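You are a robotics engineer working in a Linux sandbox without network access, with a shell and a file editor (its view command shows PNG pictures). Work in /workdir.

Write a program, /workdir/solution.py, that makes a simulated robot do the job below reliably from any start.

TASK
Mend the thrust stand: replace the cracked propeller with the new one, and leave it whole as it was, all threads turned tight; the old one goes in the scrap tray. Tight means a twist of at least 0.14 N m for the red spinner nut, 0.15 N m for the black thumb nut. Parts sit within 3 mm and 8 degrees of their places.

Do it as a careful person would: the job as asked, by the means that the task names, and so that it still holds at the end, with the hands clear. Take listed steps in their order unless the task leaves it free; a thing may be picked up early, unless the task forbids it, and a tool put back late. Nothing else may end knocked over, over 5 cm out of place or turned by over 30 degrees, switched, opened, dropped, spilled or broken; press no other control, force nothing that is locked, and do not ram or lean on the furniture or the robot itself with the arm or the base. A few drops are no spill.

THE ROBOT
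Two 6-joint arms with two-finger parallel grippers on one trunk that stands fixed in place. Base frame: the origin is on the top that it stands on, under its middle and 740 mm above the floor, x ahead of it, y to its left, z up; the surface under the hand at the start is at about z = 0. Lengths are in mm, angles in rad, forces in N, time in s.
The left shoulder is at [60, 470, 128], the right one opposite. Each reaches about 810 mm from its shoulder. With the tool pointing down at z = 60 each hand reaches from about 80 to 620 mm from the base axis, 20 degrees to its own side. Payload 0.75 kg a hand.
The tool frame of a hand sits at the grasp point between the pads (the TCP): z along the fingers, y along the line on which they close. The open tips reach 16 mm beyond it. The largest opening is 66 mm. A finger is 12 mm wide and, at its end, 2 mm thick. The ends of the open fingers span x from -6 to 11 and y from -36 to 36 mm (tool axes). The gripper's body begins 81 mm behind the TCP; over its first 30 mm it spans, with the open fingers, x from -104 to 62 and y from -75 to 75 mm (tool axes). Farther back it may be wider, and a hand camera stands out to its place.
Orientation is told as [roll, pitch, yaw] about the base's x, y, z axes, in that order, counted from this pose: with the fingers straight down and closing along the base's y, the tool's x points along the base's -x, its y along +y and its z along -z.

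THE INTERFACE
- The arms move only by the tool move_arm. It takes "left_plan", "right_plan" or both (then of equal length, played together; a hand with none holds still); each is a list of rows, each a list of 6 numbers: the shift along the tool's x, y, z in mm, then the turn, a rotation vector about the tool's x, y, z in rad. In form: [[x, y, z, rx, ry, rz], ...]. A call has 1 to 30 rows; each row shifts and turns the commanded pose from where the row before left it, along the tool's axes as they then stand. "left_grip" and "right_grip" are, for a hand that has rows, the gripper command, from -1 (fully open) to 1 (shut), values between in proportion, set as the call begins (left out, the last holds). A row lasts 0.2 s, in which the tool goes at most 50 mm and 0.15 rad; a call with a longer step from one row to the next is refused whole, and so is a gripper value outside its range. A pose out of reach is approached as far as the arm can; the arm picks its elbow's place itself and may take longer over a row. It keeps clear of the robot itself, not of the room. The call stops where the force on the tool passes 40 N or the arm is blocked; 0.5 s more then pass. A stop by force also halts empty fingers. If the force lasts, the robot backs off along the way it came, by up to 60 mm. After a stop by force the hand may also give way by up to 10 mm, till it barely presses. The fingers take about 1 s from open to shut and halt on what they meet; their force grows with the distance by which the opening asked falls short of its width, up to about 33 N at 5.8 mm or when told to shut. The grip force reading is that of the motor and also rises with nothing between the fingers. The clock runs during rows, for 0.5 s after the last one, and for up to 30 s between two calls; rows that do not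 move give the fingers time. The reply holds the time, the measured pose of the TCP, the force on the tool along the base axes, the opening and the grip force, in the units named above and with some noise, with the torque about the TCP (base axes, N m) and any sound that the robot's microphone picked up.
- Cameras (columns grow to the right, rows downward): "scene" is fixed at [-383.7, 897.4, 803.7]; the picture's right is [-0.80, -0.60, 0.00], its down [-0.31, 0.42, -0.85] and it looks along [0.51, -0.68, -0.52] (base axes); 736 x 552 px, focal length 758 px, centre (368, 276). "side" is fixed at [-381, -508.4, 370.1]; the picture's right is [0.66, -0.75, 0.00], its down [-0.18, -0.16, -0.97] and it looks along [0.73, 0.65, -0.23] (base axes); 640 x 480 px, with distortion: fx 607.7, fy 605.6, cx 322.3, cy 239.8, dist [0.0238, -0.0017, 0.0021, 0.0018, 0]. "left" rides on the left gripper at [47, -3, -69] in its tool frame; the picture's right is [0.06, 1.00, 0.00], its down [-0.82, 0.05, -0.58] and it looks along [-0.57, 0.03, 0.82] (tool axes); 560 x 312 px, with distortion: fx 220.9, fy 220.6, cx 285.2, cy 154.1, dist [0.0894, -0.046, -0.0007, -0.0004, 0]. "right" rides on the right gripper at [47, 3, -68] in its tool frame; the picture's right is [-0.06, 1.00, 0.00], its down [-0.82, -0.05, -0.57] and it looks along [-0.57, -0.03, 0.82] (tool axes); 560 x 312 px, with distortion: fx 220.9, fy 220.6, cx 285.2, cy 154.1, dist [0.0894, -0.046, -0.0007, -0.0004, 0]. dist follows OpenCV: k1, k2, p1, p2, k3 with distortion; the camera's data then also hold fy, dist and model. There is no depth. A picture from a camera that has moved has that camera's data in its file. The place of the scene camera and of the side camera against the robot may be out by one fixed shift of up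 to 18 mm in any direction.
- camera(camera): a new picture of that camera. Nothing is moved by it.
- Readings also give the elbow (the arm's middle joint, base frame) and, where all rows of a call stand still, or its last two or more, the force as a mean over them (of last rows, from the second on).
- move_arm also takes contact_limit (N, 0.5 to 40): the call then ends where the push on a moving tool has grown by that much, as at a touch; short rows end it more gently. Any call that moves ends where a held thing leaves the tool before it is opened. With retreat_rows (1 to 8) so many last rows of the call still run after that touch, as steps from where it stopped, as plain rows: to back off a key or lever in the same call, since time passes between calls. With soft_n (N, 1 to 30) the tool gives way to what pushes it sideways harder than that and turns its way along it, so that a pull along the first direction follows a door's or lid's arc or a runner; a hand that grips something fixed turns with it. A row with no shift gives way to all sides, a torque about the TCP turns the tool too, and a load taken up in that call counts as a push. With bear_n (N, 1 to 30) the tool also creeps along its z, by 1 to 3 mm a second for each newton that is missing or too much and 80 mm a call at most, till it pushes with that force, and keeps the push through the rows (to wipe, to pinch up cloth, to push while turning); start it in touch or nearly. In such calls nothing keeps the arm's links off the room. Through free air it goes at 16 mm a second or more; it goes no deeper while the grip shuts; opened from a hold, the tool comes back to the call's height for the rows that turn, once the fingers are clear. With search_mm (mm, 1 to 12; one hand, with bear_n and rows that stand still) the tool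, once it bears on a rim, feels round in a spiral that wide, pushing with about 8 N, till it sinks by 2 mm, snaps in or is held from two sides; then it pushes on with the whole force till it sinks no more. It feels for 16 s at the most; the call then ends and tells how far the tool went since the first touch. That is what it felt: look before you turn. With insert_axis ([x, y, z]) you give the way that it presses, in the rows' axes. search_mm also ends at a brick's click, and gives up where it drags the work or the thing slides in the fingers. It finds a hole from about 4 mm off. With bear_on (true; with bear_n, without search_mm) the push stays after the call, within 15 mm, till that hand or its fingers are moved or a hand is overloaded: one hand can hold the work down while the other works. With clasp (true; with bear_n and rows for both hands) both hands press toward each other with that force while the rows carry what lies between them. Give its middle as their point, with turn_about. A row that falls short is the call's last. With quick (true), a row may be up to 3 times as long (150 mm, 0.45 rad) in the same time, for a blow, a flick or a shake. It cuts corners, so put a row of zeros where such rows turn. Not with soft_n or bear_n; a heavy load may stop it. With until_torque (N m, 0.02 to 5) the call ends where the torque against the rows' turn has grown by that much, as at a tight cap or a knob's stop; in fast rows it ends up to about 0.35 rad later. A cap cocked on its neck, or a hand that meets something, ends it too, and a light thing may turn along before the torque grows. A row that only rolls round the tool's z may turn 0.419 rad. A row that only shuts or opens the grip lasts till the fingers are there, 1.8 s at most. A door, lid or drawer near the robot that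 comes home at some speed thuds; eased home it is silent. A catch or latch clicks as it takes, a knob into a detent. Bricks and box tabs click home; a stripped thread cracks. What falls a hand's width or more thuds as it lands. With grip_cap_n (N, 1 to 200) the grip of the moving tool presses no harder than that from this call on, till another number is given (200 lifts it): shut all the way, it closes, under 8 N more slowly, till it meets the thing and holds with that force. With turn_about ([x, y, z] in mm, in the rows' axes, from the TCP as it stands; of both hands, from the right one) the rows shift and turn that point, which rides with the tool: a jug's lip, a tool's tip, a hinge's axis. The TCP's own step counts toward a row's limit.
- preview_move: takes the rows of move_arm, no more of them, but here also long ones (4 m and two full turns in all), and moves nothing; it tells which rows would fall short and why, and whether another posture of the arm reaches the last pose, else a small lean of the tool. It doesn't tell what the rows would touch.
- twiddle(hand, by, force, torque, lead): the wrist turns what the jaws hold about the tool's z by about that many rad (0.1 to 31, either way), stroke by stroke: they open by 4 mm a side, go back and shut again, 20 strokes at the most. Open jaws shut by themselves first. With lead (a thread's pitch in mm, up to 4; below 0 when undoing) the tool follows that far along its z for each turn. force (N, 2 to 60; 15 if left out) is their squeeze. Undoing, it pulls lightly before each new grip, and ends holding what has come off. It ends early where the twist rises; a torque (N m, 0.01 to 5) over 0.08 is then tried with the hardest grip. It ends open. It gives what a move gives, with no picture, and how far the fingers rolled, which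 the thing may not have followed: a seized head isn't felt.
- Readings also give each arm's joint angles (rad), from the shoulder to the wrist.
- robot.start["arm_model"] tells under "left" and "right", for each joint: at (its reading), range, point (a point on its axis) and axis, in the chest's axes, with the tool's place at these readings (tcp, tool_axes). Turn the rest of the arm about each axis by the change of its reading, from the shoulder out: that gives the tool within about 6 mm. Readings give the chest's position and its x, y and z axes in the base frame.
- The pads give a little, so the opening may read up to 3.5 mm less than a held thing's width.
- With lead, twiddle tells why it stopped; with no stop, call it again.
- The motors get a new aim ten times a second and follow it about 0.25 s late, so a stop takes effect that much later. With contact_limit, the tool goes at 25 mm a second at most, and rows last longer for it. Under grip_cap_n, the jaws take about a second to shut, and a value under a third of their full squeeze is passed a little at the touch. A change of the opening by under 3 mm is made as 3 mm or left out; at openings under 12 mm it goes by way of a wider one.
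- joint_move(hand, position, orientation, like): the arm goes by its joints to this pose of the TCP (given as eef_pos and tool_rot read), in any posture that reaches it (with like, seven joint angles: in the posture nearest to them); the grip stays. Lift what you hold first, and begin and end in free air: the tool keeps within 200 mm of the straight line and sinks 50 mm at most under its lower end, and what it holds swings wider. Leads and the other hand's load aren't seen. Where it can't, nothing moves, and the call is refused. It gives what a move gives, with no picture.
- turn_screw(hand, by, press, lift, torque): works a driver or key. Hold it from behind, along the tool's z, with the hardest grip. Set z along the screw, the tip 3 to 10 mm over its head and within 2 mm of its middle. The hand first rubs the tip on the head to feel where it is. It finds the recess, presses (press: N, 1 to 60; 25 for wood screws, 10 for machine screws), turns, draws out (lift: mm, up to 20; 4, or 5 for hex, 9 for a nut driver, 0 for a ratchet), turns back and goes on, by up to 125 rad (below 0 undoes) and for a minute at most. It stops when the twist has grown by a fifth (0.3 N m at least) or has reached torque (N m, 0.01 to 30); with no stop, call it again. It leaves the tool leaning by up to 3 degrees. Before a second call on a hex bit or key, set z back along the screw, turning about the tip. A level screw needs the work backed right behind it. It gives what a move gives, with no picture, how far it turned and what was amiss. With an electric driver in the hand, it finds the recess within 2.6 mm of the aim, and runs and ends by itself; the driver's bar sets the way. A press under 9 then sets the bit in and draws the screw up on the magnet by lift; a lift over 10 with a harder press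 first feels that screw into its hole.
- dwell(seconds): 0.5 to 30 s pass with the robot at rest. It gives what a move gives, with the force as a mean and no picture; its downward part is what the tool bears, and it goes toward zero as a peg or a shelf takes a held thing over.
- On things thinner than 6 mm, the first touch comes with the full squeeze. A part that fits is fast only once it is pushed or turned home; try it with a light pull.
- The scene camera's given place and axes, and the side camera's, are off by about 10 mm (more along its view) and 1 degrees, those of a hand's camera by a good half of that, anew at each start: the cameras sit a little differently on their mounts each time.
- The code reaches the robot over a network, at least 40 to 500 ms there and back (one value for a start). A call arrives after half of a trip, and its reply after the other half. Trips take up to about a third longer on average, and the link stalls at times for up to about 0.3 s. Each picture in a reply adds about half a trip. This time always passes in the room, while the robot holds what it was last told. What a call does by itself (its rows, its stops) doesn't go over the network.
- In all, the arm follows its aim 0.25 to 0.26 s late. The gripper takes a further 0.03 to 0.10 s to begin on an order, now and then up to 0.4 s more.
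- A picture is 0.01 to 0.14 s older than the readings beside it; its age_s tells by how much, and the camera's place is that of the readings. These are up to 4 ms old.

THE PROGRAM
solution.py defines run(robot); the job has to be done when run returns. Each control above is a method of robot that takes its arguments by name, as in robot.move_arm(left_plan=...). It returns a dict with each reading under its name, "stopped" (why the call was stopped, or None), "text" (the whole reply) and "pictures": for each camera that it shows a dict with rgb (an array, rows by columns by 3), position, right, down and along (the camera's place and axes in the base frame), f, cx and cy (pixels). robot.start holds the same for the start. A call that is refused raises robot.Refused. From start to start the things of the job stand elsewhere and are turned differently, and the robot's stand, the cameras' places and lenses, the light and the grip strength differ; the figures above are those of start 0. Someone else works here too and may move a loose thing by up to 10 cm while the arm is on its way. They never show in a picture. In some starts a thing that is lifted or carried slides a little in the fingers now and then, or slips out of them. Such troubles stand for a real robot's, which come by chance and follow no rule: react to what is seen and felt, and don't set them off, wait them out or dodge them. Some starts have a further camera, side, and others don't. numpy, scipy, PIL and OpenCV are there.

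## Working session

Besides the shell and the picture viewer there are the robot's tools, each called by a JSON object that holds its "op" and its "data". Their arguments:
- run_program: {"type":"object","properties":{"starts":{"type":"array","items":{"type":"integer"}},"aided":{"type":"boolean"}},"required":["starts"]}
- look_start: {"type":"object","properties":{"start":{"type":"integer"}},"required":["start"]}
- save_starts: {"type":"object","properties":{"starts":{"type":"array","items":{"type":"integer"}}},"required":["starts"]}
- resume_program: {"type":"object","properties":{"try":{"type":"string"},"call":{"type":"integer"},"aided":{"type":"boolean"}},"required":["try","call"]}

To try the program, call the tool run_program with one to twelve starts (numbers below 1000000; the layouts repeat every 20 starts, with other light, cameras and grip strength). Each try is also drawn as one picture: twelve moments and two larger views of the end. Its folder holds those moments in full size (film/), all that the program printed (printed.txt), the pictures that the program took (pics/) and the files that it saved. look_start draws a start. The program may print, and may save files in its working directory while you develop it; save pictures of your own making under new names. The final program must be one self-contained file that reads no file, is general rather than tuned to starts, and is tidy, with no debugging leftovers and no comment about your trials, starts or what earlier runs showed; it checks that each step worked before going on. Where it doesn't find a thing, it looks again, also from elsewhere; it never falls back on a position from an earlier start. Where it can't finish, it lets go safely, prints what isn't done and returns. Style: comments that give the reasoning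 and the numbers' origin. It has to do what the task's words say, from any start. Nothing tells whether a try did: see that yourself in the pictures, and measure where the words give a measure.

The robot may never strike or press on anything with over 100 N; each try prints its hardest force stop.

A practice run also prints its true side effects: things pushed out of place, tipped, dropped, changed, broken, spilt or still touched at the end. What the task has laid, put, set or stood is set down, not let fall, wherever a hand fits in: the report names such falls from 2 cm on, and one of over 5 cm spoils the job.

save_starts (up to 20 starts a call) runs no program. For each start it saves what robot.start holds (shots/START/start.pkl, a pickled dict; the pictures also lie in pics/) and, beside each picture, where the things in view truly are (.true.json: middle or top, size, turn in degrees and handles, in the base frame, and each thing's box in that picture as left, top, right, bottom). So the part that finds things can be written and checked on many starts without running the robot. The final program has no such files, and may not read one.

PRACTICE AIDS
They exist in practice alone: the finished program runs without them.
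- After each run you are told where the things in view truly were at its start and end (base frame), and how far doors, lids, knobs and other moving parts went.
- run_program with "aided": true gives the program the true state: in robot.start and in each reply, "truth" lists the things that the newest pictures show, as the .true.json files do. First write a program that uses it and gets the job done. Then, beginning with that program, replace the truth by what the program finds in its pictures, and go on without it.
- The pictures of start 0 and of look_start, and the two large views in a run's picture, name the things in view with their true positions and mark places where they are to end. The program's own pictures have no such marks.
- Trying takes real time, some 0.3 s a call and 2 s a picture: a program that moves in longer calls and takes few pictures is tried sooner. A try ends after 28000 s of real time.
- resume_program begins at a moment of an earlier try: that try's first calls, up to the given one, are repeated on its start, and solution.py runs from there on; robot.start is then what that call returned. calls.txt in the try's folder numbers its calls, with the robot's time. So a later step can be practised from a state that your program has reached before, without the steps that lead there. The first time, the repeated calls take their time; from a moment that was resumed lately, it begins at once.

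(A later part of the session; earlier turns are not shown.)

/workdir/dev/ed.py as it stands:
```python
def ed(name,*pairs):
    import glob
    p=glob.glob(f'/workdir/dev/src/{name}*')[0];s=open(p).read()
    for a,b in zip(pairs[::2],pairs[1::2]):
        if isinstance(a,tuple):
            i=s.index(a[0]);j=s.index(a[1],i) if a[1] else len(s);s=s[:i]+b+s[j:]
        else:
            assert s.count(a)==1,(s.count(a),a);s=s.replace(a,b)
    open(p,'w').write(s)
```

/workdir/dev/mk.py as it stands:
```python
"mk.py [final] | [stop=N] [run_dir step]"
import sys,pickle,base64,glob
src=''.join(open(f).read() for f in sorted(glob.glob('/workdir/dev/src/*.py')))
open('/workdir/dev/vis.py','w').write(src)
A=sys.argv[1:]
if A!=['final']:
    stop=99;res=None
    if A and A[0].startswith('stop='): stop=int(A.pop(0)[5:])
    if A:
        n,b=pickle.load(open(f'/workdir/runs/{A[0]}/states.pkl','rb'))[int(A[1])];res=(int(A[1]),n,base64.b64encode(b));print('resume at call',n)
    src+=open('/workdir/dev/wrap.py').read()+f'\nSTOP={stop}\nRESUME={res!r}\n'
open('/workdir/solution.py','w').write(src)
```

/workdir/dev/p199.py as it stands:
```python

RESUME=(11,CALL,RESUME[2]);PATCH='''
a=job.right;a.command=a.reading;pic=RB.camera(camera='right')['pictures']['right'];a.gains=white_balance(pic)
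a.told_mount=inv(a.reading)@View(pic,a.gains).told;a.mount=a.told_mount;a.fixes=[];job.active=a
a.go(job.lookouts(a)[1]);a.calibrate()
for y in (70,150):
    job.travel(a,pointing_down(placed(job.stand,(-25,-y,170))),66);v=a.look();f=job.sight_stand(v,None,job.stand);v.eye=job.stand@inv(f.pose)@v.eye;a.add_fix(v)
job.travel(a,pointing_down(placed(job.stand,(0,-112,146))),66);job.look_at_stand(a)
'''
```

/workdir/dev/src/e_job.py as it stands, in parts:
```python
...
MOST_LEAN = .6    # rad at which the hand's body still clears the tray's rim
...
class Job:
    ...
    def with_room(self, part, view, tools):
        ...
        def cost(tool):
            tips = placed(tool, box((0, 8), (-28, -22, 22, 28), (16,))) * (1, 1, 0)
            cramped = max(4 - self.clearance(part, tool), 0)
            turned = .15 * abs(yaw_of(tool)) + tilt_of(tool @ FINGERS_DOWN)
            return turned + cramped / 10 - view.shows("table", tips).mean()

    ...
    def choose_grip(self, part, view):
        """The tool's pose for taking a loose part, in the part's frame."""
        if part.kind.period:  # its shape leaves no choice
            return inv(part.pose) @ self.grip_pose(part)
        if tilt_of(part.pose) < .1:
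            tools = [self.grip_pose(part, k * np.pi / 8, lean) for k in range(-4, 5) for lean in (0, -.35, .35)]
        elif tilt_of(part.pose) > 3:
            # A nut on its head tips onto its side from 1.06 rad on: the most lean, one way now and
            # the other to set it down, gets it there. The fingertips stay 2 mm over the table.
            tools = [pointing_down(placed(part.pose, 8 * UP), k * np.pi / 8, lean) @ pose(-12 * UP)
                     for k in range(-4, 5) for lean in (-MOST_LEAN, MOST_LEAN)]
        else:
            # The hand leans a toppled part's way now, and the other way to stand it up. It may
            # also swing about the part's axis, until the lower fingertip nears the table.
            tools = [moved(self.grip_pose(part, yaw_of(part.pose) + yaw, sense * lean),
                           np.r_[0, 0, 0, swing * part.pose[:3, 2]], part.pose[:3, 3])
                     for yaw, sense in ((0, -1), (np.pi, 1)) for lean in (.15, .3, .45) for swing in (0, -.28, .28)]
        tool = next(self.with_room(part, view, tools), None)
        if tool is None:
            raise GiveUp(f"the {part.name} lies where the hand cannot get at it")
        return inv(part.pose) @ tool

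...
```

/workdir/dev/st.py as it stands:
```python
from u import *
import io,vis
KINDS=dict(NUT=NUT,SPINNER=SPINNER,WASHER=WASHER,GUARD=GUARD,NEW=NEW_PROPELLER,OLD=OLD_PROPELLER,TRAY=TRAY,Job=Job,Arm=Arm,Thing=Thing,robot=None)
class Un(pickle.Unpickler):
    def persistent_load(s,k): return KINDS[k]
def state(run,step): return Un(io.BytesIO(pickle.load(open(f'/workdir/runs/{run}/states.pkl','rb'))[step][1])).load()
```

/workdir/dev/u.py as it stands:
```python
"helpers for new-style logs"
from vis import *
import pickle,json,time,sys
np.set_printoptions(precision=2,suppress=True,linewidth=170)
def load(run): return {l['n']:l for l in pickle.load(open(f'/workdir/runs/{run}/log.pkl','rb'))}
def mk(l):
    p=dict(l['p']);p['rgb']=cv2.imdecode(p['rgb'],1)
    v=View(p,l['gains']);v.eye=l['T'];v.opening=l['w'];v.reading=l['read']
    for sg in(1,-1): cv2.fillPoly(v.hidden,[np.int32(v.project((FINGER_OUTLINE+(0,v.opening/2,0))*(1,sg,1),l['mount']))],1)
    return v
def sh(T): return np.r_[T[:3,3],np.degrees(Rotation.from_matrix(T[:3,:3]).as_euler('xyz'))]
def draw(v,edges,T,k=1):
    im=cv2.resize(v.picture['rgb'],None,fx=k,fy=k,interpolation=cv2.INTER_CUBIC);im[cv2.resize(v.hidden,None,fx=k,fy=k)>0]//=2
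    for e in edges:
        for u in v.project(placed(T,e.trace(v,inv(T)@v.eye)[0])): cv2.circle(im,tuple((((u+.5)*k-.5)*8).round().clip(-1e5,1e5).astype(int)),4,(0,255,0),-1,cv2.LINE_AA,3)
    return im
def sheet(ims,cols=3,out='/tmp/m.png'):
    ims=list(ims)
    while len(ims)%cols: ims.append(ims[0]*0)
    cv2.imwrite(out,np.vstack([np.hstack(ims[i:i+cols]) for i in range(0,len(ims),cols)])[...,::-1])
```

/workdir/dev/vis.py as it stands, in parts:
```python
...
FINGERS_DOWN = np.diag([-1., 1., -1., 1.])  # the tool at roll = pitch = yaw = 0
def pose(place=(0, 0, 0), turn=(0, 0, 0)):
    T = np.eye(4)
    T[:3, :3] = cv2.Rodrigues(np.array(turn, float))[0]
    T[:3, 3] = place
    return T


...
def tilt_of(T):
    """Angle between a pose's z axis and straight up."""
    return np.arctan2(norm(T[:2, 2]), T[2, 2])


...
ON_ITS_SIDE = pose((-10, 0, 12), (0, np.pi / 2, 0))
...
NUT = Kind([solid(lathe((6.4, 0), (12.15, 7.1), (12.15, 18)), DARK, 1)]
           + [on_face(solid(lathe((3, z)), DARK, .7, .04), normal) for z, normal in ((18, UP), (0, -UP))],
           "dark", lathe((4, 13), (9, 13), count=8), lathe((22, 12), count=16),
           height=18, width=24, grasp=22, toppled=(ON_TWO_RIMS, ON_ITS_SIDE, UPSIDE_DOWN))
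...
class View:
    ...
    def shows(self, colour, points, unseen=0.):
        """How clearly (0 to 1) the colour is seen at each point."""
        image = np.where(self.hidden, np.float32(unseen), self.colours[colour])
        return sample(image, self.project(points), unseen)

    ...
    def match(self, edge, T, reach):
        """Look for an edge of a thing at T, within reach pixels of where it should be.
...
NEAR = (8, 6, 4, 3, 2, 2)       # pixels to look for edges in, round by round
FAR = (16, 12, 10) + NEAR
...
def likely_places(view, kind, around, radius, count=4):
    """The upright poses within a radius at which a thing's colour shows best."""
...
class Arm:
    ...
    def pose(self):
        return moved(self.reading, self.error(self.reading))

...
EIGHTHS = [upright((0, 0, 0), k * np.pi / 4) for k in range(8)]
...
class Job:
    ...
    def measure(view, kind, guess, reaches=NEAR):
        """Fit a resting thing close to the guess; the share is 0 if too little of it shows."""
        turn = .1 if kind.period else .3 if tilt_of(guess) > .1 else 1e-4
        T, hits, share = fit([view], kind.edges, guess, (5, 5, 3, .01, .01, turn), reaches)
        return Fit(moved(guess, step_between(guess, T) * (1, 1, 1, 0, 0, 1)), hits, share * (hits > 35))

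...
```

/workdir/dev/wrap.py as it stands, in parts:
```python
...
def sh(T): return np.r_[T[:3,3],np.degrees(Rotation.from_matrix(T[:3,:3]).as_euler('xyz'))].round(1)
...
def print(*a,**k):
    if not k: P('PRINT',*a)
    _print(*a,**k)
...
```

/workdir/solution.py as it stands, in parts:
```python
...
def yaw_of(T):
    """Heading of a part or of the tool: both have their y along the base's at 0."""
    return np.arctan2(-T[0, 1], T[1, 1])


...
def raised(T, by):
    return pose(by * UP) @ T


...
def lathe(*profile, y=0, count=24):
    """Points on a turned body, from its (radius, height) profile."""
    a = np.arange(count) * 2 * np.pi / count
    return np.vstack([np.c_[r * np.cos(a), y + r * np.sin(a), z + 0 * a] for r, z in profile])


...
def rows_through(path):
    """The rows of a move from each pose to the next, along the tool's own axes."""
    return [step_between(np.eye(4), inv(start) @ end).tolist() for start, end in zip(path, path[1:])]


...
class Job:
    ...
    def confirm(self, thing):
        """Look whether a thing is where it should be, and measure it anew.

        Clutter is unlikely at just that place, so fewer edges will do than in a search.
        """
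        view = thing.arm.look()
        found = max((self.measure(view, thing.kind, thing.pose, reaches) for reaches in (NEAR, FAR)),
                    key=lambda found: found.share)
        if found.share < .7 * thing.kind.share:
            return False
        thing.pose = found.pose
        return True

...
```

```bash
cd /workdir/dev; grep "found\|GRIP\|hold \|confirm.*False\|closed" ../runs/051_start199/dbg.txt | cut -c1-170 | head -48; cat > t1.py <<'E'
from u import *
L=load('051_start199');ims=[]
for n in sorted(L)[7:7+40]:
    im=mk(L[n]).picture['rgb'][40:230,180:390].copy();cv2.putText(im,str(n),(5,20),0,.6,(255,0,0),2);ims.append(im)
sheet(ims,8)
E
python t1.py
```

```text
[684 997] found right thumb nut [ 164.5 -145.9   17.2  180.     0.  -177.4] 
[687 1000] found right thumb nut [ 163.9 -144.2   16.8  180.     0.   -86.3] 
[688 1000] GRIP right thumb nut [ 157.1 -144.2   18.7   -0.   -34.4    0. ] clear 52
[698 1013]    closed right thumb nut 21.3 33.1 [  -4.5    0.     6.2 -180.   -34.1 -180. ] 
[702 1016]    hold right thumb nut [  -5.2   -0.1    7.1 -179.8  -34.5  180. ] hits 5 share 0.07 world [-156.2 -146.    36.   180.    -0.5  179.5] 
[709 1026]    hold right thumb nut [  -5.3   -0.2    7.4 -179.8  -34.9  180. ] hits 47 share 0.82 world [-104.5 -147.1   46.2  179.4  -69.5  134.7] 
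[720 1038]    confirm right thumb nut False 
[723 1042] found right thumb nut [ 212.  -141.9   11.2 -135.3   90.     0. ] 
[725 1045] found right thumb nut [ 212.2 -142.    11.1 -135.5   90.     0. ] 
[726 1045] GRIP right thumb nut [ 202.9 -132.8   22.9   -0.    -8.6  -44.5] clear 5
[734 1056]    closed right thumb nut 21.3 32.9 [-12.    0.   13.7   0.  -81.5   0. ] 
[738 1059]    hold right thumb nut [-12.    0.   13.3  -0.  -81.4   0. ] hits 7 share 0.08 world [-103.2 -144.5   31.   152.5  -89.9  162.8] 
[745 1068]    hold right thumb nut [-12.    0.   13.3   0.3 -81.5  -0.3] hits 82 share 0.92 world [-103.9 -147.6   37.8    0.1  -47.   -45.8] 
[757 1082]    confirm right thumb nut False 
[760 1086] found right thumb nut [ 201.9 -133.    10.9 -135.3   90.     0. ] 
[762 1089] found right thumb nut [ 201.6 -132.8   10.9 -135.    90.     0. ] 
[763 1089] GRIP right thumb nut [ 192.4 -123.5   22.8    0.    -8.6  -45. ] clear 6
[771 1100]    closed right thumb nut 21.3 33.0 [-11.4   0.   13.6  -0.2 -81.4   0. ] 
[775 1103]    hold right thumb nut [-11.4   0.1  13.4  -0.3 -81.4   0.1] hits 7 share 0.07 world [-115.1 -134.9   32.2   21.1  -89.9  -66.5] 
[782 1112]    hold right thumb nut [-12.4   0.1  14.8   0.  -81.3  -0.2] hits 83 share 0.92 world [-104.9 -148.3   35.2   -0.3  -46.8  -45.4] 
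[794 1126]    confirm right thumb nut False 
[797 1130] found right thumb nut [ 202.7 -132.9   11.1 -135.2   90.     0. ] 
[799 1133] found right thumb nut [ 202.4 -132.7   11.1 -134.9   90.     0. ] 
[800 1133] GRIP right thumb nut [ 193.1 -123.4   23.     0.    -8.6  -45.1] clear 5
[808 1143]    closed right thumb nut 21.3 33.2 [-11.    0.   14.    0.2 -81.3  -0. ] 
[812 1147]    hold right thumb nut [-11.2   0.   13.3   0.2 -81.5  -0.1] hits 7 share 0.08 world [-113.9 -135.4   31.9 -109.1  -89.5   64.2] 
[819 1156]    hold right thumb nut [-11.3   0.   13.4  -0.3 -81.6   0.4] hits 82 share 0.92 world [-105.6 -147.2   37.8    0.   -46.9  -45.4] 
[831 1170]    confirm right thumb nut False 
[834 1174] found right thumb nut [ 203.5 -132.9   10.7 -135.9   90.     0. ] 
[837 1177] found right thumb nut [ 203.8 -132.8   10.3 -136.2   90.     0. ] 
[838 1177] GRIP right thumb nut [ 194.3 -123.7   22.2   -0.    -8.6  -43.8] clear 5
[846 1188]    closed right thumb nut 21.3 32.9 [-11.1   0.   13.2  -0.  -81.4   0. ] 
[850 1192]    hold right thumb nut [-11.1   0.   12.8   0.1 -81.6  -0.1] hits 7 share 0.07 world [-113.  -135.9   31.8 -151.6  -89.5  107.2] 
[857 1202]    hold right thumb nut [-11.1   0.   12.7   0.5 -81.7  -0.5] hits 82 share 0.92 world [-105.  -146.8   38.2    0.1  -47.   -45.7] 
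[872 1220] found right thumb nut [ 208.8 -138.7    4.8    0.    51.   134.4] 
[873 1220] GRIP right thumb nut [ 201.4 -131.1   23.9    0.    -8.6  -45.6] clear 5
[881 1231]    closed right thumb nut 21.3 33.1 [ -7.    0.   19.6  -0.1 -42.3   0. ] 
[885 1234]    hold right thumb nut [ -8.2  -0.2  19.8   0.3 -42.2  -0.3] hits 3 share 0.04 world [-107.1 -142.6   24.3   -1.   -51.   -44.8] 
[892 1244]    hold right thumb nut [ -8.3  -0.3  19.7   0.3 -42.6  -0.3] hits 58 share 0.67 world [-104.4 -147.9   30.8   -0.2   -8.1  -45.6] 
[906 1261] found right thumb nut [ 209.4 -139.7   -0.9    0.     0.   -46.6] 
[907 1261] GRIP right thumb nut [ 209.4 -139.7   21.1    0.     0.     0. ] clear 8
[915 1271]    closed right thumb nut 21.3 32.6 [-0.5  0.  21.6  0.1 -0.3  0. ] 
[919 1275]    hold right thumb nut [ 0.  -0.  21.9 -0.2  0.2 -0. ] hits 63 share 0.83 world [-106.5 -143.5   20.     0.1    0.5   -0.2] 
[924 1281]    hold right thumb nut [ 0.1 -0.  22.  -0.2  0.6 -0. ] hits 64 share 0.84 world [   0.4 -111.7  100.8    0.     0.5   -0.3] 
[935 1297]    closed right thumb nut 22.8 33.3 [-0.9  0.  21.9  0.7 -0.5  0. ] 
[941 1309]    closed right thumb nut 21.3 33.3 [-2.3  0.  22.3  0.7 -0.9 -0. ] 
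[950 1324]    closed right thumb nut 22.8 33.1 [ 0.5  0.  21.3  0.1  0.1  0. ] 
[959 1340]    closed right thumb nut 21.3 33.1 [ 0.5  0.  22.3  0.1  0.1 -0. ] 
```

View /tmp/m.png

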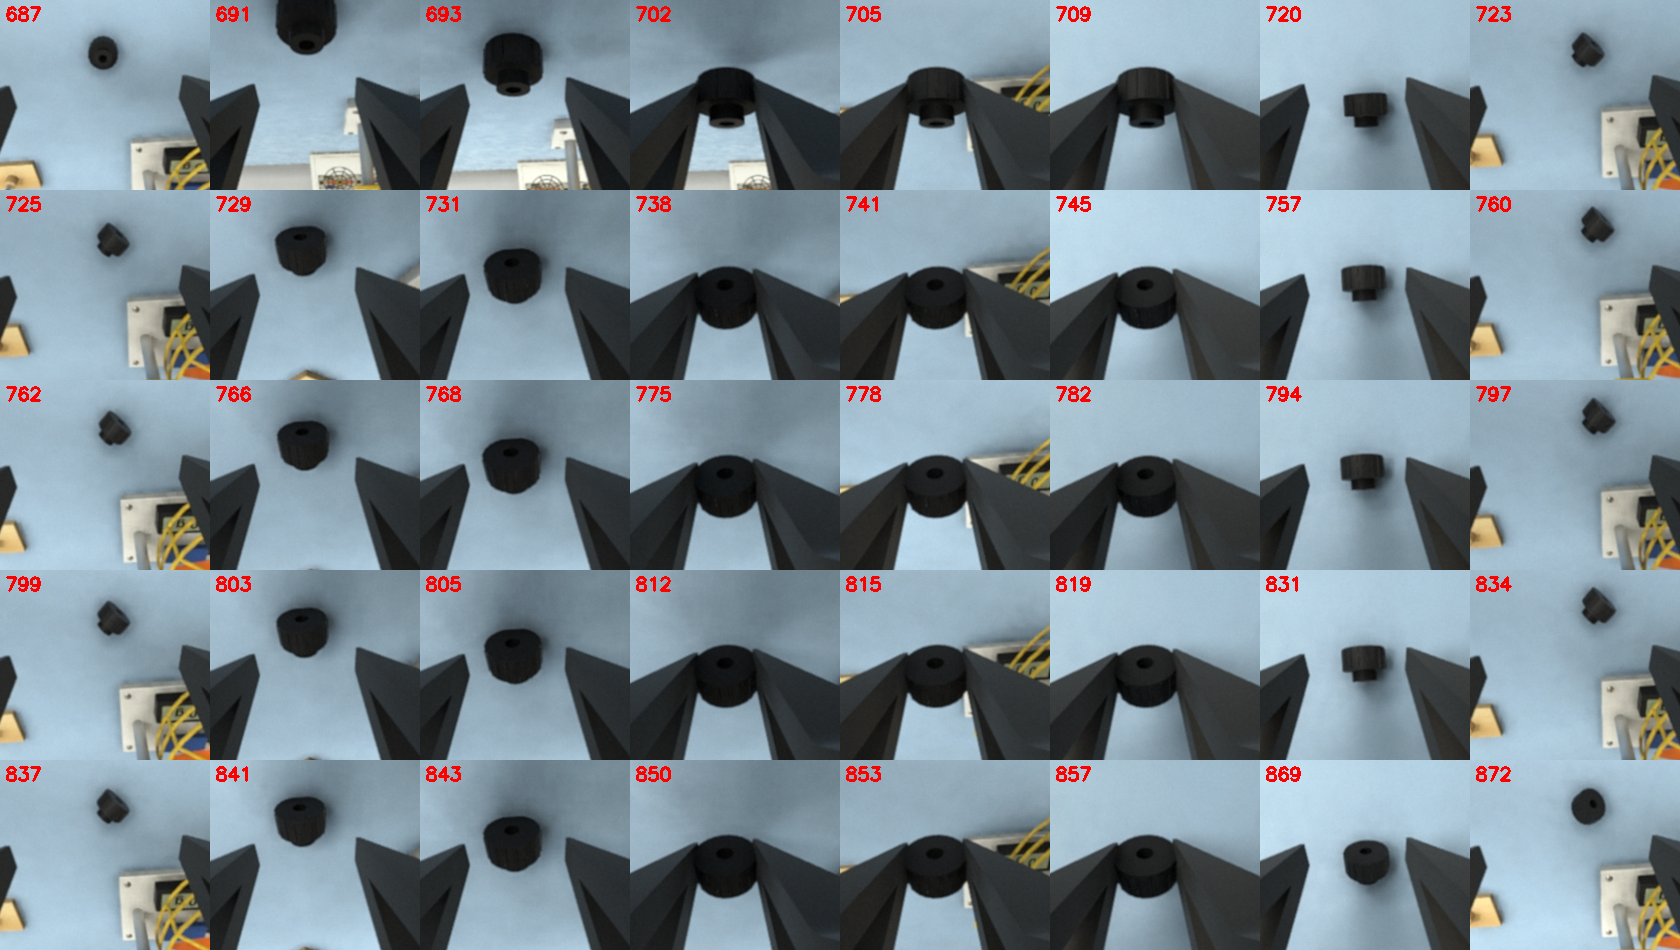

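```bash
cd /workdir/dev; python - <<'E'
from ed import ed
ed('e_','''            return turned + cramped / 10 - view.shows("table", tips).mean()''',
'''            tilt_left = max(tilt_of(FINGERS_DOWN @ inv(tool) @ part.pose) - MOST_LEAN, 0)  # when it is set down
            return turned + 2 * tilt_left + cramped / 10 - view.shows("table", tips).mean()''',
'''                     for yaw, sense in ((0, -1), (np.pi, 1)) for lean in (.15, .3, .45) for swing in (0, -.28, .28)]''',
'''                     for yaw, sense in ((0, -1), (np.pi, 1))
                     for lean in (.15, .3, .45, MOST_LEAN) for swing in (0, -.28, .28)]''')
E
grep -n "with_room" src/e_job.py; sed -n '/def most_upright/,/def load_mask/p;/def with_room/,/def pick_up/p' src/e_job.py
```

```text
316:        return next(self.with_room(part, view, tools(MOST_LEAN)), tools(0)[0]) @ hold
429:    def with_room(self, part, view, tools):
461:        tool = next(self.with_room(part, view, tools), None)
    def most_upright(self, part, view):
        """The pose on its spot in which a part held askew is as upright as the hand has room for.

        From a tilt that is left it rocks onto its foot, or else gets another turn.
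        """
        hold, radius = part.arm.hold, part.kind.width / 2
        body = lathe((radius, 0), (radius, part.kind.height))
        lean = np.arctan2(-hold[0, 2], -hold[2, 2])

        def tools(most):
            tilt = pose(turn=(0, lean - np.clip(lean, -most, most), 0))
            tilt = raised(tilt, -placed(tilt, body)[:, 2].min())
            return [part.spot @ turn @ tilt @ inv(hold) for turn in EIGHTHS]

        return next(self.with_room(part, view, tools(MOST_LEAN)), tools(0)[0]) @ hold

    @staticmethod
    def load_mask(arm, view):
    def with_room(self, part, view, tools):
        """Those of the tool poses at which the hand has room; the freest and least turned first."""
        def cost(tool):
            tips = placed(tool, box((0, 8), (-28, -22, 22, 28), (16,))) * (1, 1, 0)
            cramped = max(4 - self.clearance(part, tool), 0)
            turned = .15 * abs(yaw_of(tool)) + tilt_of(tool @ FINGERS_DOWN)
            tilt_left = max(tilt_of(FINGERS_DOWN @ inv(tool) @ part.pose) - MOST_LEAN, 0)  # when it is set down
            return turned + 2 * tilt_left + cramped / 10 - view.shows("table", tips).mean()

        for tool in sorted(tools, key=cost):
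            # The outlines of the hand and of the columns are together some 5 mm too wide.
            if self.clearance(part, tool) > -5 and part.arm.can_come_down_on(tool):
                yield tool

    def choose_grip(self, part, view):
        """The tool's pose for taking a loose part, in the part's frame."""
        if part.kind.period:  # its shape leaves no choice
            return inv(part.pose) @ self.grip_pose(part)
        if tilt_of(part.pose) < .1:
            tools = [self.grip_pose(part, k * np.pi / 8, lean) for k in range(-4, 5) for lean in (0, -.35, .35)]
        elif tilt_of(part.pose) > 3:
            # A nut on its head tips onto its side from 1.06 rad on: the most lean, one way now and
            # the other to set it down, gets it there. The fingertips stay 2 mm over the table.
            tools = [pointing_down(placed(part.pose, 8 * UP), k * np.pi / 8, lean) @ pose(-12 * UP)
                     for k in range(-4, 5) for lean in (-MOST_LEAN, MOST_LEAN)]
        else:
            # The hand leans a toppled part's way now, and the other way to stand it up. It may
            # also swing about the part's axis, until the lower fingertip nears the table.
            tools = [moved(self.grip_pose(part, yaw_of(part.pose) + yaw, sense * lean),
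                           np.r_[0, 0, 0, swing * part.pose[:3, 2]], part.pose[:3, 3])
                     for yaw, sense in ((0, -1), (np.pi, 1))
                     for lean in (.15, .3, .45, MOST_LEAN) for swing in (0, -.28, .28)]
        tool = next(self.with_room(part, view, tools), None)
        if tool is None:
            raise GiveUp(f"the {part.name} lies where the hand cannot get at it")
        return inv(part.pose) @ tool

    def pick_up(self, part):
```

```bash
cd /workdir/dev; python - <<'E'
from ed import ed
ed('e_','''            turned = .15 * abs(yaw_of(tool)) + tilt_of(tool @ FINGERS_DOWN)
            tilt_left = max(tilt_of(FINGERS_DOWN @ inv(tool) @ part.pose) - MOST_LEAN, 0)  # when it is set down
            return turned + 2 * tilt_left + cramped / 10 - view.shows("table", tips).mean()''',
'''            turned = .15 * abs(yaw_of(tool)) + abs(tilt_of(tool @ FINGERS_DOWN) - best_lean)
            return turned + cramped / 10 - view.shows("table", tips).mean()''',
'''least turned first."""
        def cost''','''least turned first."""
        best_lean = min(tilt_of(part.pose) / 2, MOST_LEAN)  # the other half is for setting it down

        def cost''')
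E
python mk.py 048_start179 11; sed 's/CALL/665/' p199.py >> ../solution.py; tail -c 600 ../runs/041_start163/solution.py | grep -a -o "RESUME=(.\{0,20\},RESUME.*" ; tail -c 600 ../runs/046_start169/solution.py | grep -a -o "RESUME=(.\{0,20\},RESUME.*"; head -2 ../runs/041_start163/dbg.txt ../runs/046_start169/dbg.txt
```

```text
resume at call 637
RESUME=(0,121,RESUME[2]);PATCH='p=job.nuts[0];p.mounted=p.screwed=False;p.pose=upright((190,-303,0));job.active=job.right;job.right.command=job.right.reading;job.left.command=job.left.reading'
==> ../runs/041_start163/dbg.txt <==
[565 0] ######## step 10 left thumb nut
[565 0] == pick_up left thumb nut

==> ../runs/046_start169/dbg.txt <==
[121 0] ######## step 0 right thumb nut
[121 0] == pick_up right thumb nut
```

{"op": "resume_program", "data": {"try": "049_start199", "call": 665}}

```text
start 199: the program ran to its end; ended at 1228 s after 186 calls; force stops 0; side effects: none; picture: runs/052_start199/film.png
truly, at the start (base frame, mm): new propeller middle [315.0, -275.0, 23.0], turned -86.0 degrees; propeller washer middle [315.0, 0.0, 65.0], turned -90.0 degrees; yellow wire guard middle [315.0, 0.0, 77.0], turned -90.0 degrees; red spinner nut middle [315.0, 0.0, 82.0], turned -90.0 degrees; black thumb nut middle [315.0, 112.0, 83.0], turned -90.0 degrees; black thumb nut middle [315.0, -112.0, 83.0], turned -90.0 degrees; cracked propeller middle [315.0, 0.0, 55.0], turned -90.0 degrees; scrap top [339.0, 234.0, 4.0], turned 10.0 degrees; scrap tray middle [339.0, 234.0, 14.0], turned 10.0 degrees; thrust stand leaflet middle [643.0, 20.0, 133.0], turned -87.0 degrees
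truly, at the end (base frame, mm): new propeller middle [315.0, 0.0, 55.0], turned -90.0 degrees; propeller washer middle [315.0, 0.0, 65.0], turned -89.0 degrees; yellow wire guard middle [315.0, 0.0, 77.0], turned -90.0 degrees; red spinner nut middle [315.0, 0.0, 82.0], turned -111.0 degrees; black thumb nut middle [315.0, 112.0, 83.0], turned -32.0 degrees; black thumb nut middle [315.0, -112.0, 83.0], turned 174.0 degrees; cracked propeller middle [340.0, 235.0, 9.0], turned 10.0 degrees; scrap top [339.0, 234.0, 4.0], turned 10.0 degrees; scrap tray middle [339.0, 234.0, 14.0], turned 10.0 degrees; bench power supply middle [400.0, -520.0, 45.0], turned -90.0 degrees
right thumb nut: it sits askew in the fingers
right thumb nut: it sits askew in the fingers
The propeller is replaced and all three nuts are tight.
end 851 1228.2 real 601
```

```bash
cd /workdir/dev; grep "found\|GRIP\|confirm.*False" ../runs/052_start199/dbg.txt | cut -c1-170; python mk.py stop=1 043_start169 0; echo "
RESUME=(0,121,RESUME[2]);PATCH='p=job.nuts[0];p.mounted=p.screwed=False;p.pose=upright((190,-303,0));job.active=job.right;job.right.command=job.right.reading;job.left.command=job.left.reading'" >> ../solution.py
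```

```text
[684 997] found right thumb nut [ 164.7 -146.    17.3 -180.     0.  -176.7] 
[687 1001] found right thumb nut [ 164.  -144.5   17.   180.     0.   -41.4] 
[688 1001] GRIP right thumb nut [ 157.2 -144.5   18.9   -0.   -34.4   -0. ] clear 52
[718 1036]    confirm right thumb nut False 
[721 1041] found right thumb nut [ 212.9 -142.2   10.9 -135.    90.     0. ] 
[723 1043] found right thumb nut [ 213.4 -142.3   10.1 -136.    90.     0. ] 
[724 1043] GRIP right thumb nut [ 197.5 -126.9   20.     0.   -34.4  -44. ] clear 5
[758 1086] found right thumb nut [ 211.4 -140.7   -0.9    0.     0.   -38.7] 
[759 1086] GRIP right thumb nut [ 211.4 -140.7   21.1    0.     0.    -0. ] clear 8
resume at call 53
```

{"op": "resume_program", "data": {"try": "043_start169", "call": 121}}

```text
start 169: the program ran to its end; ended at 288 s after 82 calls; force stops 0; side effects: none; picture: runs/053_start169/film.png
truly, at the start (base frame, mm): new propeller middle [265.0, -325.0, 23.0], turned -86.0 degrees; propeller washer middle [265.0, -50.0, 65.0], turned -90.0 degrees; yellow wire guard middle [265.0, -50.0, 77.0], turned -90.0 degrees; red spinner nut middle [265.0, -50.0, 82.0], turned -90.0 degrees; black thumb nut middle [265.0, 62.0, 83.0], turned -90.0 degrees; black thumb nut middle [265.0, -162.0, 83.0], turned -90.0 degrees; cracked propeller middle [265.0, -50.0, 55.0], turned -90.0 degrees; scrap top [322.0, 232.0, 4.0], turned -94.0 degrees; scrap tray middle [322.0, 232.0, 14.0], turned -94.0 degrees; thrust stand leaflet middle [531.0, -115.0, 133.0], turned -99.0 degrees
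truly, at the end (base frame, mm): new propeller middle [265.0, -325.0, 23.0], turned -86.0 degrees; propeller washer middle [265.0, -50.0, 65.0], turned -90.0 degrees; yellow wire guard middle [265.0, -50.0, 77.0], turned -90.0 degrees; red spinner nut middle [265.0, -50.0, 82.0], turned -90.0 degrees; black thumb nut middle [265.0, 62.0, 83.0], turned -90.0 degrees; black thumb nut middle [95.0, -306.0, 11.0], turned -91.0 degrees; cracked propeller middle [265.0, -50.0, 55.0], turned -90.0 degrees; scrap top [322.0, 232.0, 4.0], turned -94.0 degrees; scrap tray middle [322.0, 232.0, 14.0], turned -94.0 degrees; bench power supply middle [350.0, -570.0, 45.0], turned -90.0 degrees; thrust stand leaflet middle [531.0, -115.0, 133.0], turned -99.0 degrees
right thumb nut: it is no longer where it was seen
right thumb nut: it is no longer where it was seen
right thumb nut: it is no longer where it was seen
right thumb nut: it is no longer where it was seen
right thumb nut: it is no longer where it was seen
right thumb nut: it is no longer where it was seen
right thumb nut: it is no longer where it was seen
right thumb nut: it is no longer where it was seen
Stopped: the right thumb nut failed 8 times
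Not done: take the right thumb nut off; take the left thumb nut off; take the guard off; take the spinner nut off; take the washer off; put the cracked propeller in the scrap tray; put the new propeller on; put the washer on; put the spinner nut on; put the guard on; put the left thumb nut on; put the right thumb nut on
end 203 287.7 real 207
```

```bash
cd /workdir/dev; grep -A7 "GRIP" ../runs/053_start169/dbg.txt | cut -c1-170 | head -24; grep -A9 "GRIP" ../runs/046_start169/dbg.txt | cut -c1-170 | head -12; cat > t1.py <<'E'
from u import *
L=load('053_start169');ims=[]
for n in sorted(L)[2:8]:
    im=mk(L[n]).picture['rgb'].copy();cv2.putText(im,str(n),(5,20),0,.6,(255,0,0),2);ims.append(im)
sheet(ims,3)
E
python t1.py
```

```text
[134 196] GRIP right thumb nut [  70.6 -300.2   19.9  -19.2  -32.9    9.9] clear 39
[135 199]       go r [  70.6 -300.2   79.9  -19.2  -32.9    9.9] e [ 1.9 -0.8  0.1] [-0.1 -0.5 -0.2] F [1.9, -2.2, -0.2] w 39.1 
[136 201]       go r [  70.6 -300.2   51.9  -19.2  -32.9    9.9] e [0.3 0.8 1. ] [ 0.1 -0.3 -0.1] F [1.4, -0.2, 2.1] w 39.1 
[137 201]    measure [  91.9 -303.1    9.9  173.4   90.    -7.1] hits 9 share 0.07
[137 201]    measure [  91.9 -303.1    9.9  173.1   90.    -7.3] hits 9 share 0.07
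[137 201]    confirm right thumb nut False 
[137 201] PRINT right thumb nut: it is no longer where it was seen
[139 205]       go r [  71.2 -299.7  153.   -19.3  -33.3    9.9] e [-0.4 -0.8 -0.3] [-0.1  0.  -0.1] F [0.4, -0.7, -1.0] w 39.1 
--
[143 208] GRIP right thumb nut [  70.4 -299.9   19.9  -19.2  -32.9    9.9] clear 39
[144 211]       go r [  70.4 -299.9   79.9  -19.2  -32.9    9.9] e [1.8 0.1 0.1] [-0.2 -0.2 -0.1] F [1.0, -1.3, 0.2] w 39.1 
[145 212]       go r [  70.4 -299.9   51.9  -19.2  -32.9    9.9] e [-0.5  1.6  1. ] [0.1 0.  0. ] F [1.0, 0.2, 3.2] w 39.1 
[146 212]    measure [  91.7 -303.2   10.3  163.5   90.   -17.8] hits 10 share 0.08
[146 212]    measure [  91.7 -303.2   10.3  163.5   90.   -17.9] hits 10 share 0.08
[146 212]    confirm right thumb nut False 
[146 212] PRINT right thumb nut: it is no longer where it was seen
[148 216]       go r [  70.  -298.3  153.   -19.   -32.9    9.8] e [-0.4 -2.6 -2.3] [-0.5 -0.1 -0.3] F [0.7, 0.1, -2.3] w 39.1 
--
[152 219] GRIP right thumb nut [  70.3 -300.1   20.2  -19.2  -32.9   10.3] clear 38
[153 222]       go r [  70.3 -300.1   80.2  -19.2  -32.9   10.3] e [ 1.1 -1.4 -0.2] [-0.3 -0.1 -0. ] F [2.0, -1.4, -1.5] w 39.1 
[154 224]       go r [  70.3 -300.1   52.2  -19.2  -32.9   10.3] e [-0.4  2.   0.7] [ 0.1 -0.4 -0.1] F [-0.8, 0.5, 1.1] w 39.1 
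[155 224]    measure [  91.1 -303.5   10.5   31.    90.  -150.1] hits 8 share 0.07
[155 224]    measure [  91.2 -303.4   10.5   39.    90.  -142. ] hits 8 share 0.07
[155 224]    confirm right thumb nut False 
[135 196] GRIP right thumb nut [  79.8 -299.7   21.7  -16.2   -8.3    1.1] clear 39
[136 198]       go r [  79.8 -299.7   81.7  -16.2   -8.3    1.1] e [ 0.5 -1.9 -0.8] [-0.3 -0.5  0. ] F [1.2, -2.6, -0.5] w 39.1 
[137 200]       go r [  79.8 -299.7   53.7  -16.2   -8.3    1.1] e [-0.1  0.8  1.5] [ 0.1 -0.2 -0.2] F [0.0, 1.1, 0.6] w 39.1 
[138 200]    measure [  92.  -306.5    9.5    9.1   90.  -171.7] hits 124 share 0.93
[138 200]    measure [  92.  -306.5    9.5    9.    90.  -171.8] hits 124 share 0.93
[138 200]    confirm right thumb nut True TRUE [95.0, -306.0] foot -5.0 yaw -91.0 tilt 90
[139 201]       go r [  78.9 -303.1   34.9  -16.2   -8.3    1.6] e [0.5 1.6 1.2] [ 0.1  0.  -0.1] F [-0.3, 1.0, 1.0] w 39.1 
[140 201]    measure [  93.  -306.6    9.6   -1.3   89.9  177.8] hits 125 share 0.91
[140 201]    measure [  93.  -306.6    9.6   -1.3   89.9  177.8] hits 125 share 0.91
[140 201]    confirm right thumb nut True TRUE [95.0, -306.0] foot -5.0 yaw -91.0 tilt 90
--
[410 603] GRIP new propeller [ 260.2 -321.1   36.8    0.     0.    93.8] clear 24
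```

View /tmp/m.png

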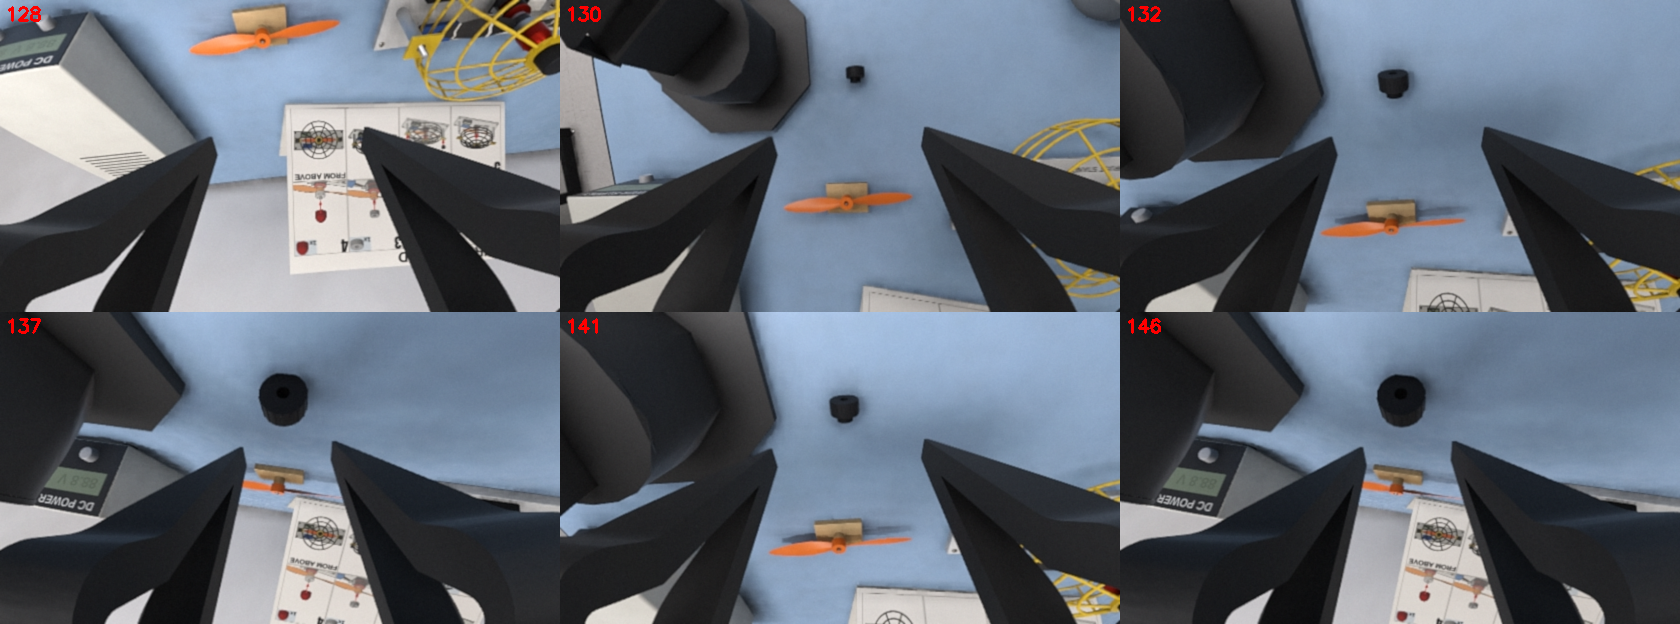

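```bash
cd /workdir/dev; grep "found" ../runs/053_start169/dbg.txt | head -3; cat > t1.py <<'E'
from st import *
L=load('053_start169');v0=mk(L[132]);v=mk(L[137])
g=likely_places(v0,NUT,pose((95,-304,0)),60)[0]
f=max((Job.measure(v0,NUT,g@t@ON_ITS_SIDE) for t in EIGHTHS),key=lambda f:f.share);print(sh(f.pose),f[1:])
ims=[draw(v0,NUT.edges,f.pose,3)[100:500,600:1100],draw(v,NUT.edges,f.pose,3)[100:500,600:1100]]
for r in (NEAR,FAR):
    m=Job.measure(v,NUT,f.pose,r);print(sh(m.pose),np.degrees(yaw_of(m.pose)),m[1:])
for e in NUT.edges: print([len(x) if hasattr(x,'__len__') else x for x in v.match(e,f.pose,16)])
ims.append(draw(v,NUT.edges,m.pose,3)[100:500,600:1100]);sheet(ims,3)
E
python t1.py
```

```text
[130 193] found right thumb nut [  99.5 -291.7   10.7 -178.9   90.     0. ] 
[132 196] found right thumb nut [  92.7 -303.2   10.4 -179.2   90.     0. ] 
[141 208] found right thumb nut [  92.6 -303.    10.4 -179.2   90.     0. ] 
[  92.7  -303.23   10.38 -179.2    90.      0.  ] (np.float64(96.37412957366826), np.float64(0.9356711609094005))
[  91.81 -303.12    9.94 -179.47   90.      0.  ] 179.47177137965747 (np.float64(8.871580843528099), np.float64(0.0))
[  91.81 -303.13    9.95 -179.48   90.      0.  ] 179.4822420133758 (np.float64(8.888928795105972), np.float64(0.0))
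[45, 45, 45, np.int64(98)]
[13, 13, 13, np.int64(27)]
[0, 0, 0, np.int64(0)]<sys>:0: UserWarning: Gimbal lock detected. Setting third angle to zero since it is not possible to uniquely determine all angles.
```

View /tmp/m.png

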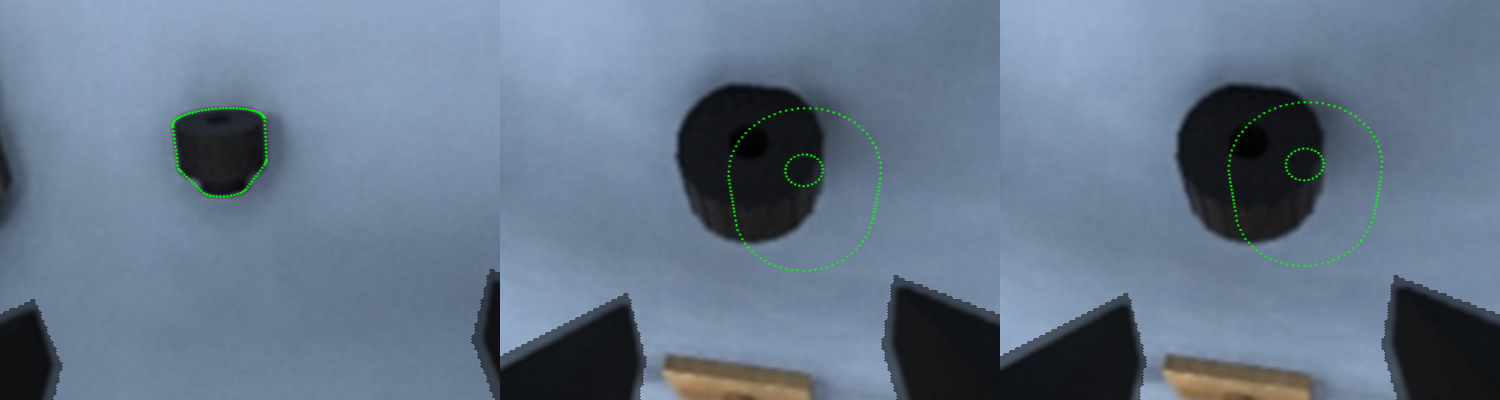

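```bash
cd /workdir/dev; python - <<'E'
from ed import ed
ed('e_','''        found = max((self.measure(view, thing.kind, thing.pose, reaches) for reaches in (NEAR, FAR)),
                    key=lambda found: found.share)
''','''        guesses = [(thing.pose, NEAR), (thing.pose, FAR)]
        if not thing.kind.period:  # a hand that leans for it may be 10 mm off, half of its size
            guesses += [(pose(shift) @ thing.pose, FAR) for shift in lathe((10, 0), count=6)]
        found = max((self.measure(view, thing.kind, *guess) for guess in guesses), key=lambda found: found.share)
''')
E
python mk.py stop=1 043_start169 0; echo "
RESUME=(0,121,RESUME[2]);PATCH='p=job.nuts[0];p.mounted=p.screwed=False;p.pose=upright((190,-303,0));job.active=job.right;job.right.command=job.right.reading;job.left.command=job.left.reading'" >> ../solution.py
```

```text
resume at call 53
```

{"op": "resume_program", "data": {"try": "043_start169", "call": 121}}

```text
start 169: the program ran to its end; ended at 235 s after 46 calls; force stops 0; side effects: none; picture: runs/054_start169/film.png
truly, at the start (base frame, mm): new propeller middle [265.0, -325.0, 23.0], turned -86.0 degrees; propeller washer middle [265.0, -50.0, 65.0], turned -90.0 degrees; yellow wire guard middle [265.0, -50.0, 77.0], turned -90.0 degrees; red spinner nut middle [265.0, -50.0, 82.0], turned -90.0 degrees; black thumb nut middle [265.0, 62.0, 83.0], turned -90.0 degrees; black thumb nut middle [265.0, -162.0, 83.0], turned -90.0 degrees; cracked propeller middle [265.0, -50.0, 55.0], turned -90.0 degrees; scrap top [322.0, 232.0, 4.0], turned -94.0 degrees; scrap tray middle [322.0, 232.0, 14.0], turned -94.0 degrees; thrust stand leaflet middle [531.0, -115.0, 133.0], turned -99.0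 degrees
truly, at the end (base frame, mm): new propeller middle [265.0, -325.0, 23.0], turned -86.0 degrees; propeller washer middle [265.0, -50.0, 65.0], turned -90.0 degrees; yellow wire guard middle [265.0, -50.0, 77.0], turned -90.0 degrees; red spinner nut middle [265.0, -50.0, 82.0], turned -90.0 degrees; black thumb nut middle [265.0, 62.0, 83.0], turned -90.0 degrees; black thumb nut middle [196.0, -307.0, 9.0], turned -109.0 degrees; cracked propeller middle [265.0, -50.0, 55.0], turned -90.0 degrees; scrap top [322.0, 232.0, 4.0], turned -94.0 degrees; scrap tray middle [322.0, 232.0, 14.0], turned -94.0 degrees; bench power supply middle [350.0, -570.0, 45.0], turned -90.0 degrees; thrust stand leaflet middle [531.0, -115.0, 133.0], turned -99.0 degrees
end 167 234.4 real 136
```

```bash
cd /workdir/dev; grep -v measure ../runs/054_start169/dbg.txt | cut -c1-170 | tail -42
```

```text
[133 196]    !! ["right hand would fall short: row 3 (row 3: the arm would meet the robot's body; short by 51.0 mm and 0.0 rad; no clear posture reaches the last pose fro
[134 196]    !! ['every row is in reach'] None
[134 196] GRIP right thumb nut [  70.6 -300.1   19.8  -19.2  -32.9    9.8] clear 39
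[135 200]       go r [  70.6 -300.1   79.8  -19.2  -32.9    9.8] e [ 1.4 -1.1  0.3] [-0.2 -0.5 -0.2] F [1.9, -2.1, -0.1] w 39.1 
[136 202]       go r [  70.6 -300.1   51.8  -19.2  -32.9    9.8] e [0.6 0.6 0.1] [ 0.1 -0.3 -0. ] F [0.8, -0.1, 1.7] w 39.1 
[137 202]    confirm right thumb nut True 
[138 204]       go r [  70.6 -310.2   30.3  -19.2  -32.9   10.2] e [0.3 2.2 1.5] [ 0.3 -0.1 -0.2] F [0.1, 0.2, 0.8] w 39.1 
[139 204]    confirm right thumb nut True 
[140 205]    !! ["right hand out of reach, approached as far as the arm can: row 3 (row 3: the arm would meet the robot's body; short by 3.0 mm and 0.0 rad)"] None
[140 205]       go r [  72.9 -309.5   22.   -19.2  -32.9    9. ] e [-0.8  1.3  3.4] [ 0.  -0.1  0.4] F [-1.0, 0.4, 0.4] w 39.1 
[141 206]    !! ["right hand out of reach, approached as far as the arm can: row 1 (row 1: the arm would meet the robot's body; short by 9.0 mm and 0.017 rad)"] None
[141 206]       go r [  72.9 -309.5   16.   -19.2  -32.9    9. ] e [-0.7  1.2  9.3] [ 0.  -0.1  0.4] F [-0.5, 0.3, 0.5] w 39.1 
[142 207]    !! ["right hand out of reach, approached as far as the arm can: row 1 (row 1: the arm would meet the robot's body; short by 10.0 mm and 0.017 rad)"] None
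[142 207]       go r [  72.9 -309.5   16.   -19.2  -32.9    9. ] e [-0.6  1.1  9.3] [ 0.  -0.1  0.4] F [-0.2, 0.2, 1.8] w 39.1 
[143 207]    !! ["right hand out of reach, approached as far as the arm can: row 1 (row 1: the arm would meet the robot's body; short by 10.0 mm and 0.017 rad)"] None
[143 207]       go r [  72.9 -309.5   16.   -19.2  -32.9    9. ] e [-0.6  1.   9.2] [-0.  -0.1  0.4] F [-0.1, -0.2, 1.4] w 39.1 
[144 209]    !! ["right hand out of reach, approached as far as the arm can: row 1 (row 1: the arm would meet the robot's body; short by 3.0 mm and 0.0 rad)"] None
[144 209]    closed right thumb nut 21.0 33.1 [ -8.8   0.   28.4   0.4 -55.6   0. ] 
[145 210]       go r [  71.8 -308.1   31.1  -19.   -32.8    9.4] e [ 1.3 -2.3 -0.6] [-0.2 -0.3 -0. ] F [0.2, -0.1, -1.9] w 21.0 
[146 211]       go r [  71.8 -308.1   37.8  -19.   -32.8    9.4] e [ 1.7 -3.  -1.2] [-0.6 -0.4 -0.1] F [0.0, 0.0, -2.5] w 21.0 
[147 213]       go r [  71.8 -308.1   44.5  -19.   -32.8    9.4] e [ 0.8 -1.3 -0.9] [-0.2 -0.3 -0.1] F [0.0, 0.1, -2.0] w 21.0 
[148 213]    hold right thumb nut [-10.8  -0.3  28.4   0.8 -56.1  -0.2] hits 7 share 0.07 world [-159.2 -269.5   26.7  -93.2  -73.9   91.7] 
[148 213] == park right thumb nut
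[148 213] spot right thumb nut [ 190. -305.]
[149 215]       go r [  72.6 -309.4  153.   -19.2  -33.     9.4] e [-0.5 -0.7 -0.8] [-0.4 -0.1  0.2] F [0.0, 0.7, -1.4] w 21.0 
[150 217]       go r [ 190. -305.  153.    0.    0.    0.] e [-2.5 -0.9 -3.1] [-0.3  0.8  0.1] F [-1.3, -1.0, -1.1] w 21.0 
[152 217]    !! ['every row is in reach'] None
[153 218]       go r [ 187.5 -305.9  153.    -0.3    0.8    0.1] e [-1.  -0.2 -0.7] [ 0.1  0.4 -0.2] F [0.0, 0.9, -1.8] w 21.0 
[154 220]       go r [ 197.1 -305.   153.     0.7   34.4    0.5] e [ 0.4  0.1 -0. ] [ 0.1  0.4 -0.3] F [-1.9, -1.2, -1.3] w 21.0 
[155 222]       go r [ 197.1 -305.    62.     0.7   34.4    0.5] e [0.3 0.2 1.7] [0.4 0.  0. ] F [0.0, -0.1, 1.4] w 21.0 
[156 222]    hold right thumb nut [-10.7  -0.3  28.4   0.6 -55.9  -0.1] hits 72 share 0.90 world [ -66.5 -258.3   33.6    0.5  -21.6    0.2] 
[157 224]       go r [ 197.1 -305.    49.9    0.6   34.2    0.4] e [1.1 0.7 0.6] [ 0.3 -0.1 -0. ] F [-0.2, -0.9, 1.5] w 21.0 
[158 225]       go r [ 197.1 -305.    41.9    0.6   34.2    0.4] e [0.6 0.3 1. ] [ 0.1 -0.2  0. ] F [0.6, 0.1, 1.3] w 21.0 
[159 226]       go r [ 197.1 -305.    37.9    0.6   34.2    0.4] e [-0.6  0.2  0.2] [-0.1  0.5  0. ] F [0.0, -0.1, 1.0] w 21.0 
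[160 227]       go r [ 197.1 -305.    34.9    0.6   34.2    0.4] e [ 0.   0.5 -0. ] [-0.2  0.4 -0. ] F [0.8, 0.2, 1.1] w 21.0 
[161 228]       go r [ 197.1 -305.    32.4    0.6   34.2    0.4] e [ 1.2  0.9 -0.6] [-0.1  0.2 -0.1] F [0.9, -0.2, 1.3] w 21.0 
[162 229]       go r [ 197.1 -305.    29.9    0.6   34.2    0.4] e [1.2 1.5 0.8] [-0.  -0.2 -0. ] F [2.9, 1.5, 0.0] w 21.0 
[163 230]       go r [ 197.1 -305.    26.9    0.6   34.2    0.4] e [1.3 1.4 3.4] [ 0.4  0.1 -0.2] F [1.2, -0.3, 15.7] w 21.0 
[164 231]       go r [ 198.4 -303.6   31.3    1.    34.3    0.5] e [-0.3 -0.1  0.1] [-0.1  0.3  0. ] F [-0.2, -0.2, -1.9] w 21.0 
[166 234]       go r [ 198.2 -303.6   66.4    0.9   34.5    0.5] e [-0.9 -0.5  0. ] [-0.1  0.4  0.2] F [0.2, -0.3, -2.1] w 39.1 
[167 234]    confirm right thumb nut True 
[167 234] ######## step 1 left thumb nut
```

```bash
cd /workdir/dev; python - <<'E'
from ed import ed
ed('d_','''        plan = rows_through([self.command, unwound, raised(target, 130), target])
''','''        spare = 15 * tilt_of(goal @ FINGERS_DOWN)  # at the most lean, the readings may be 10 mm off
        plan = rows_through([self.command, unwound, raised(target, 130), raised(target, -spare)])
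''')
E
python mk.py stop=1 043_start169 0; echo "
RESUME=(0,121,RESUME[2]);PATCH='p=job.nuts[0];p.mounted=p.screwed=False;p.pose=upright((190,-303,0));job.active=job.right;job.right.command=job.right.reading;job.left.command=job.left.reading'" >> ../solution.py
```

```text
resume at call 53
```

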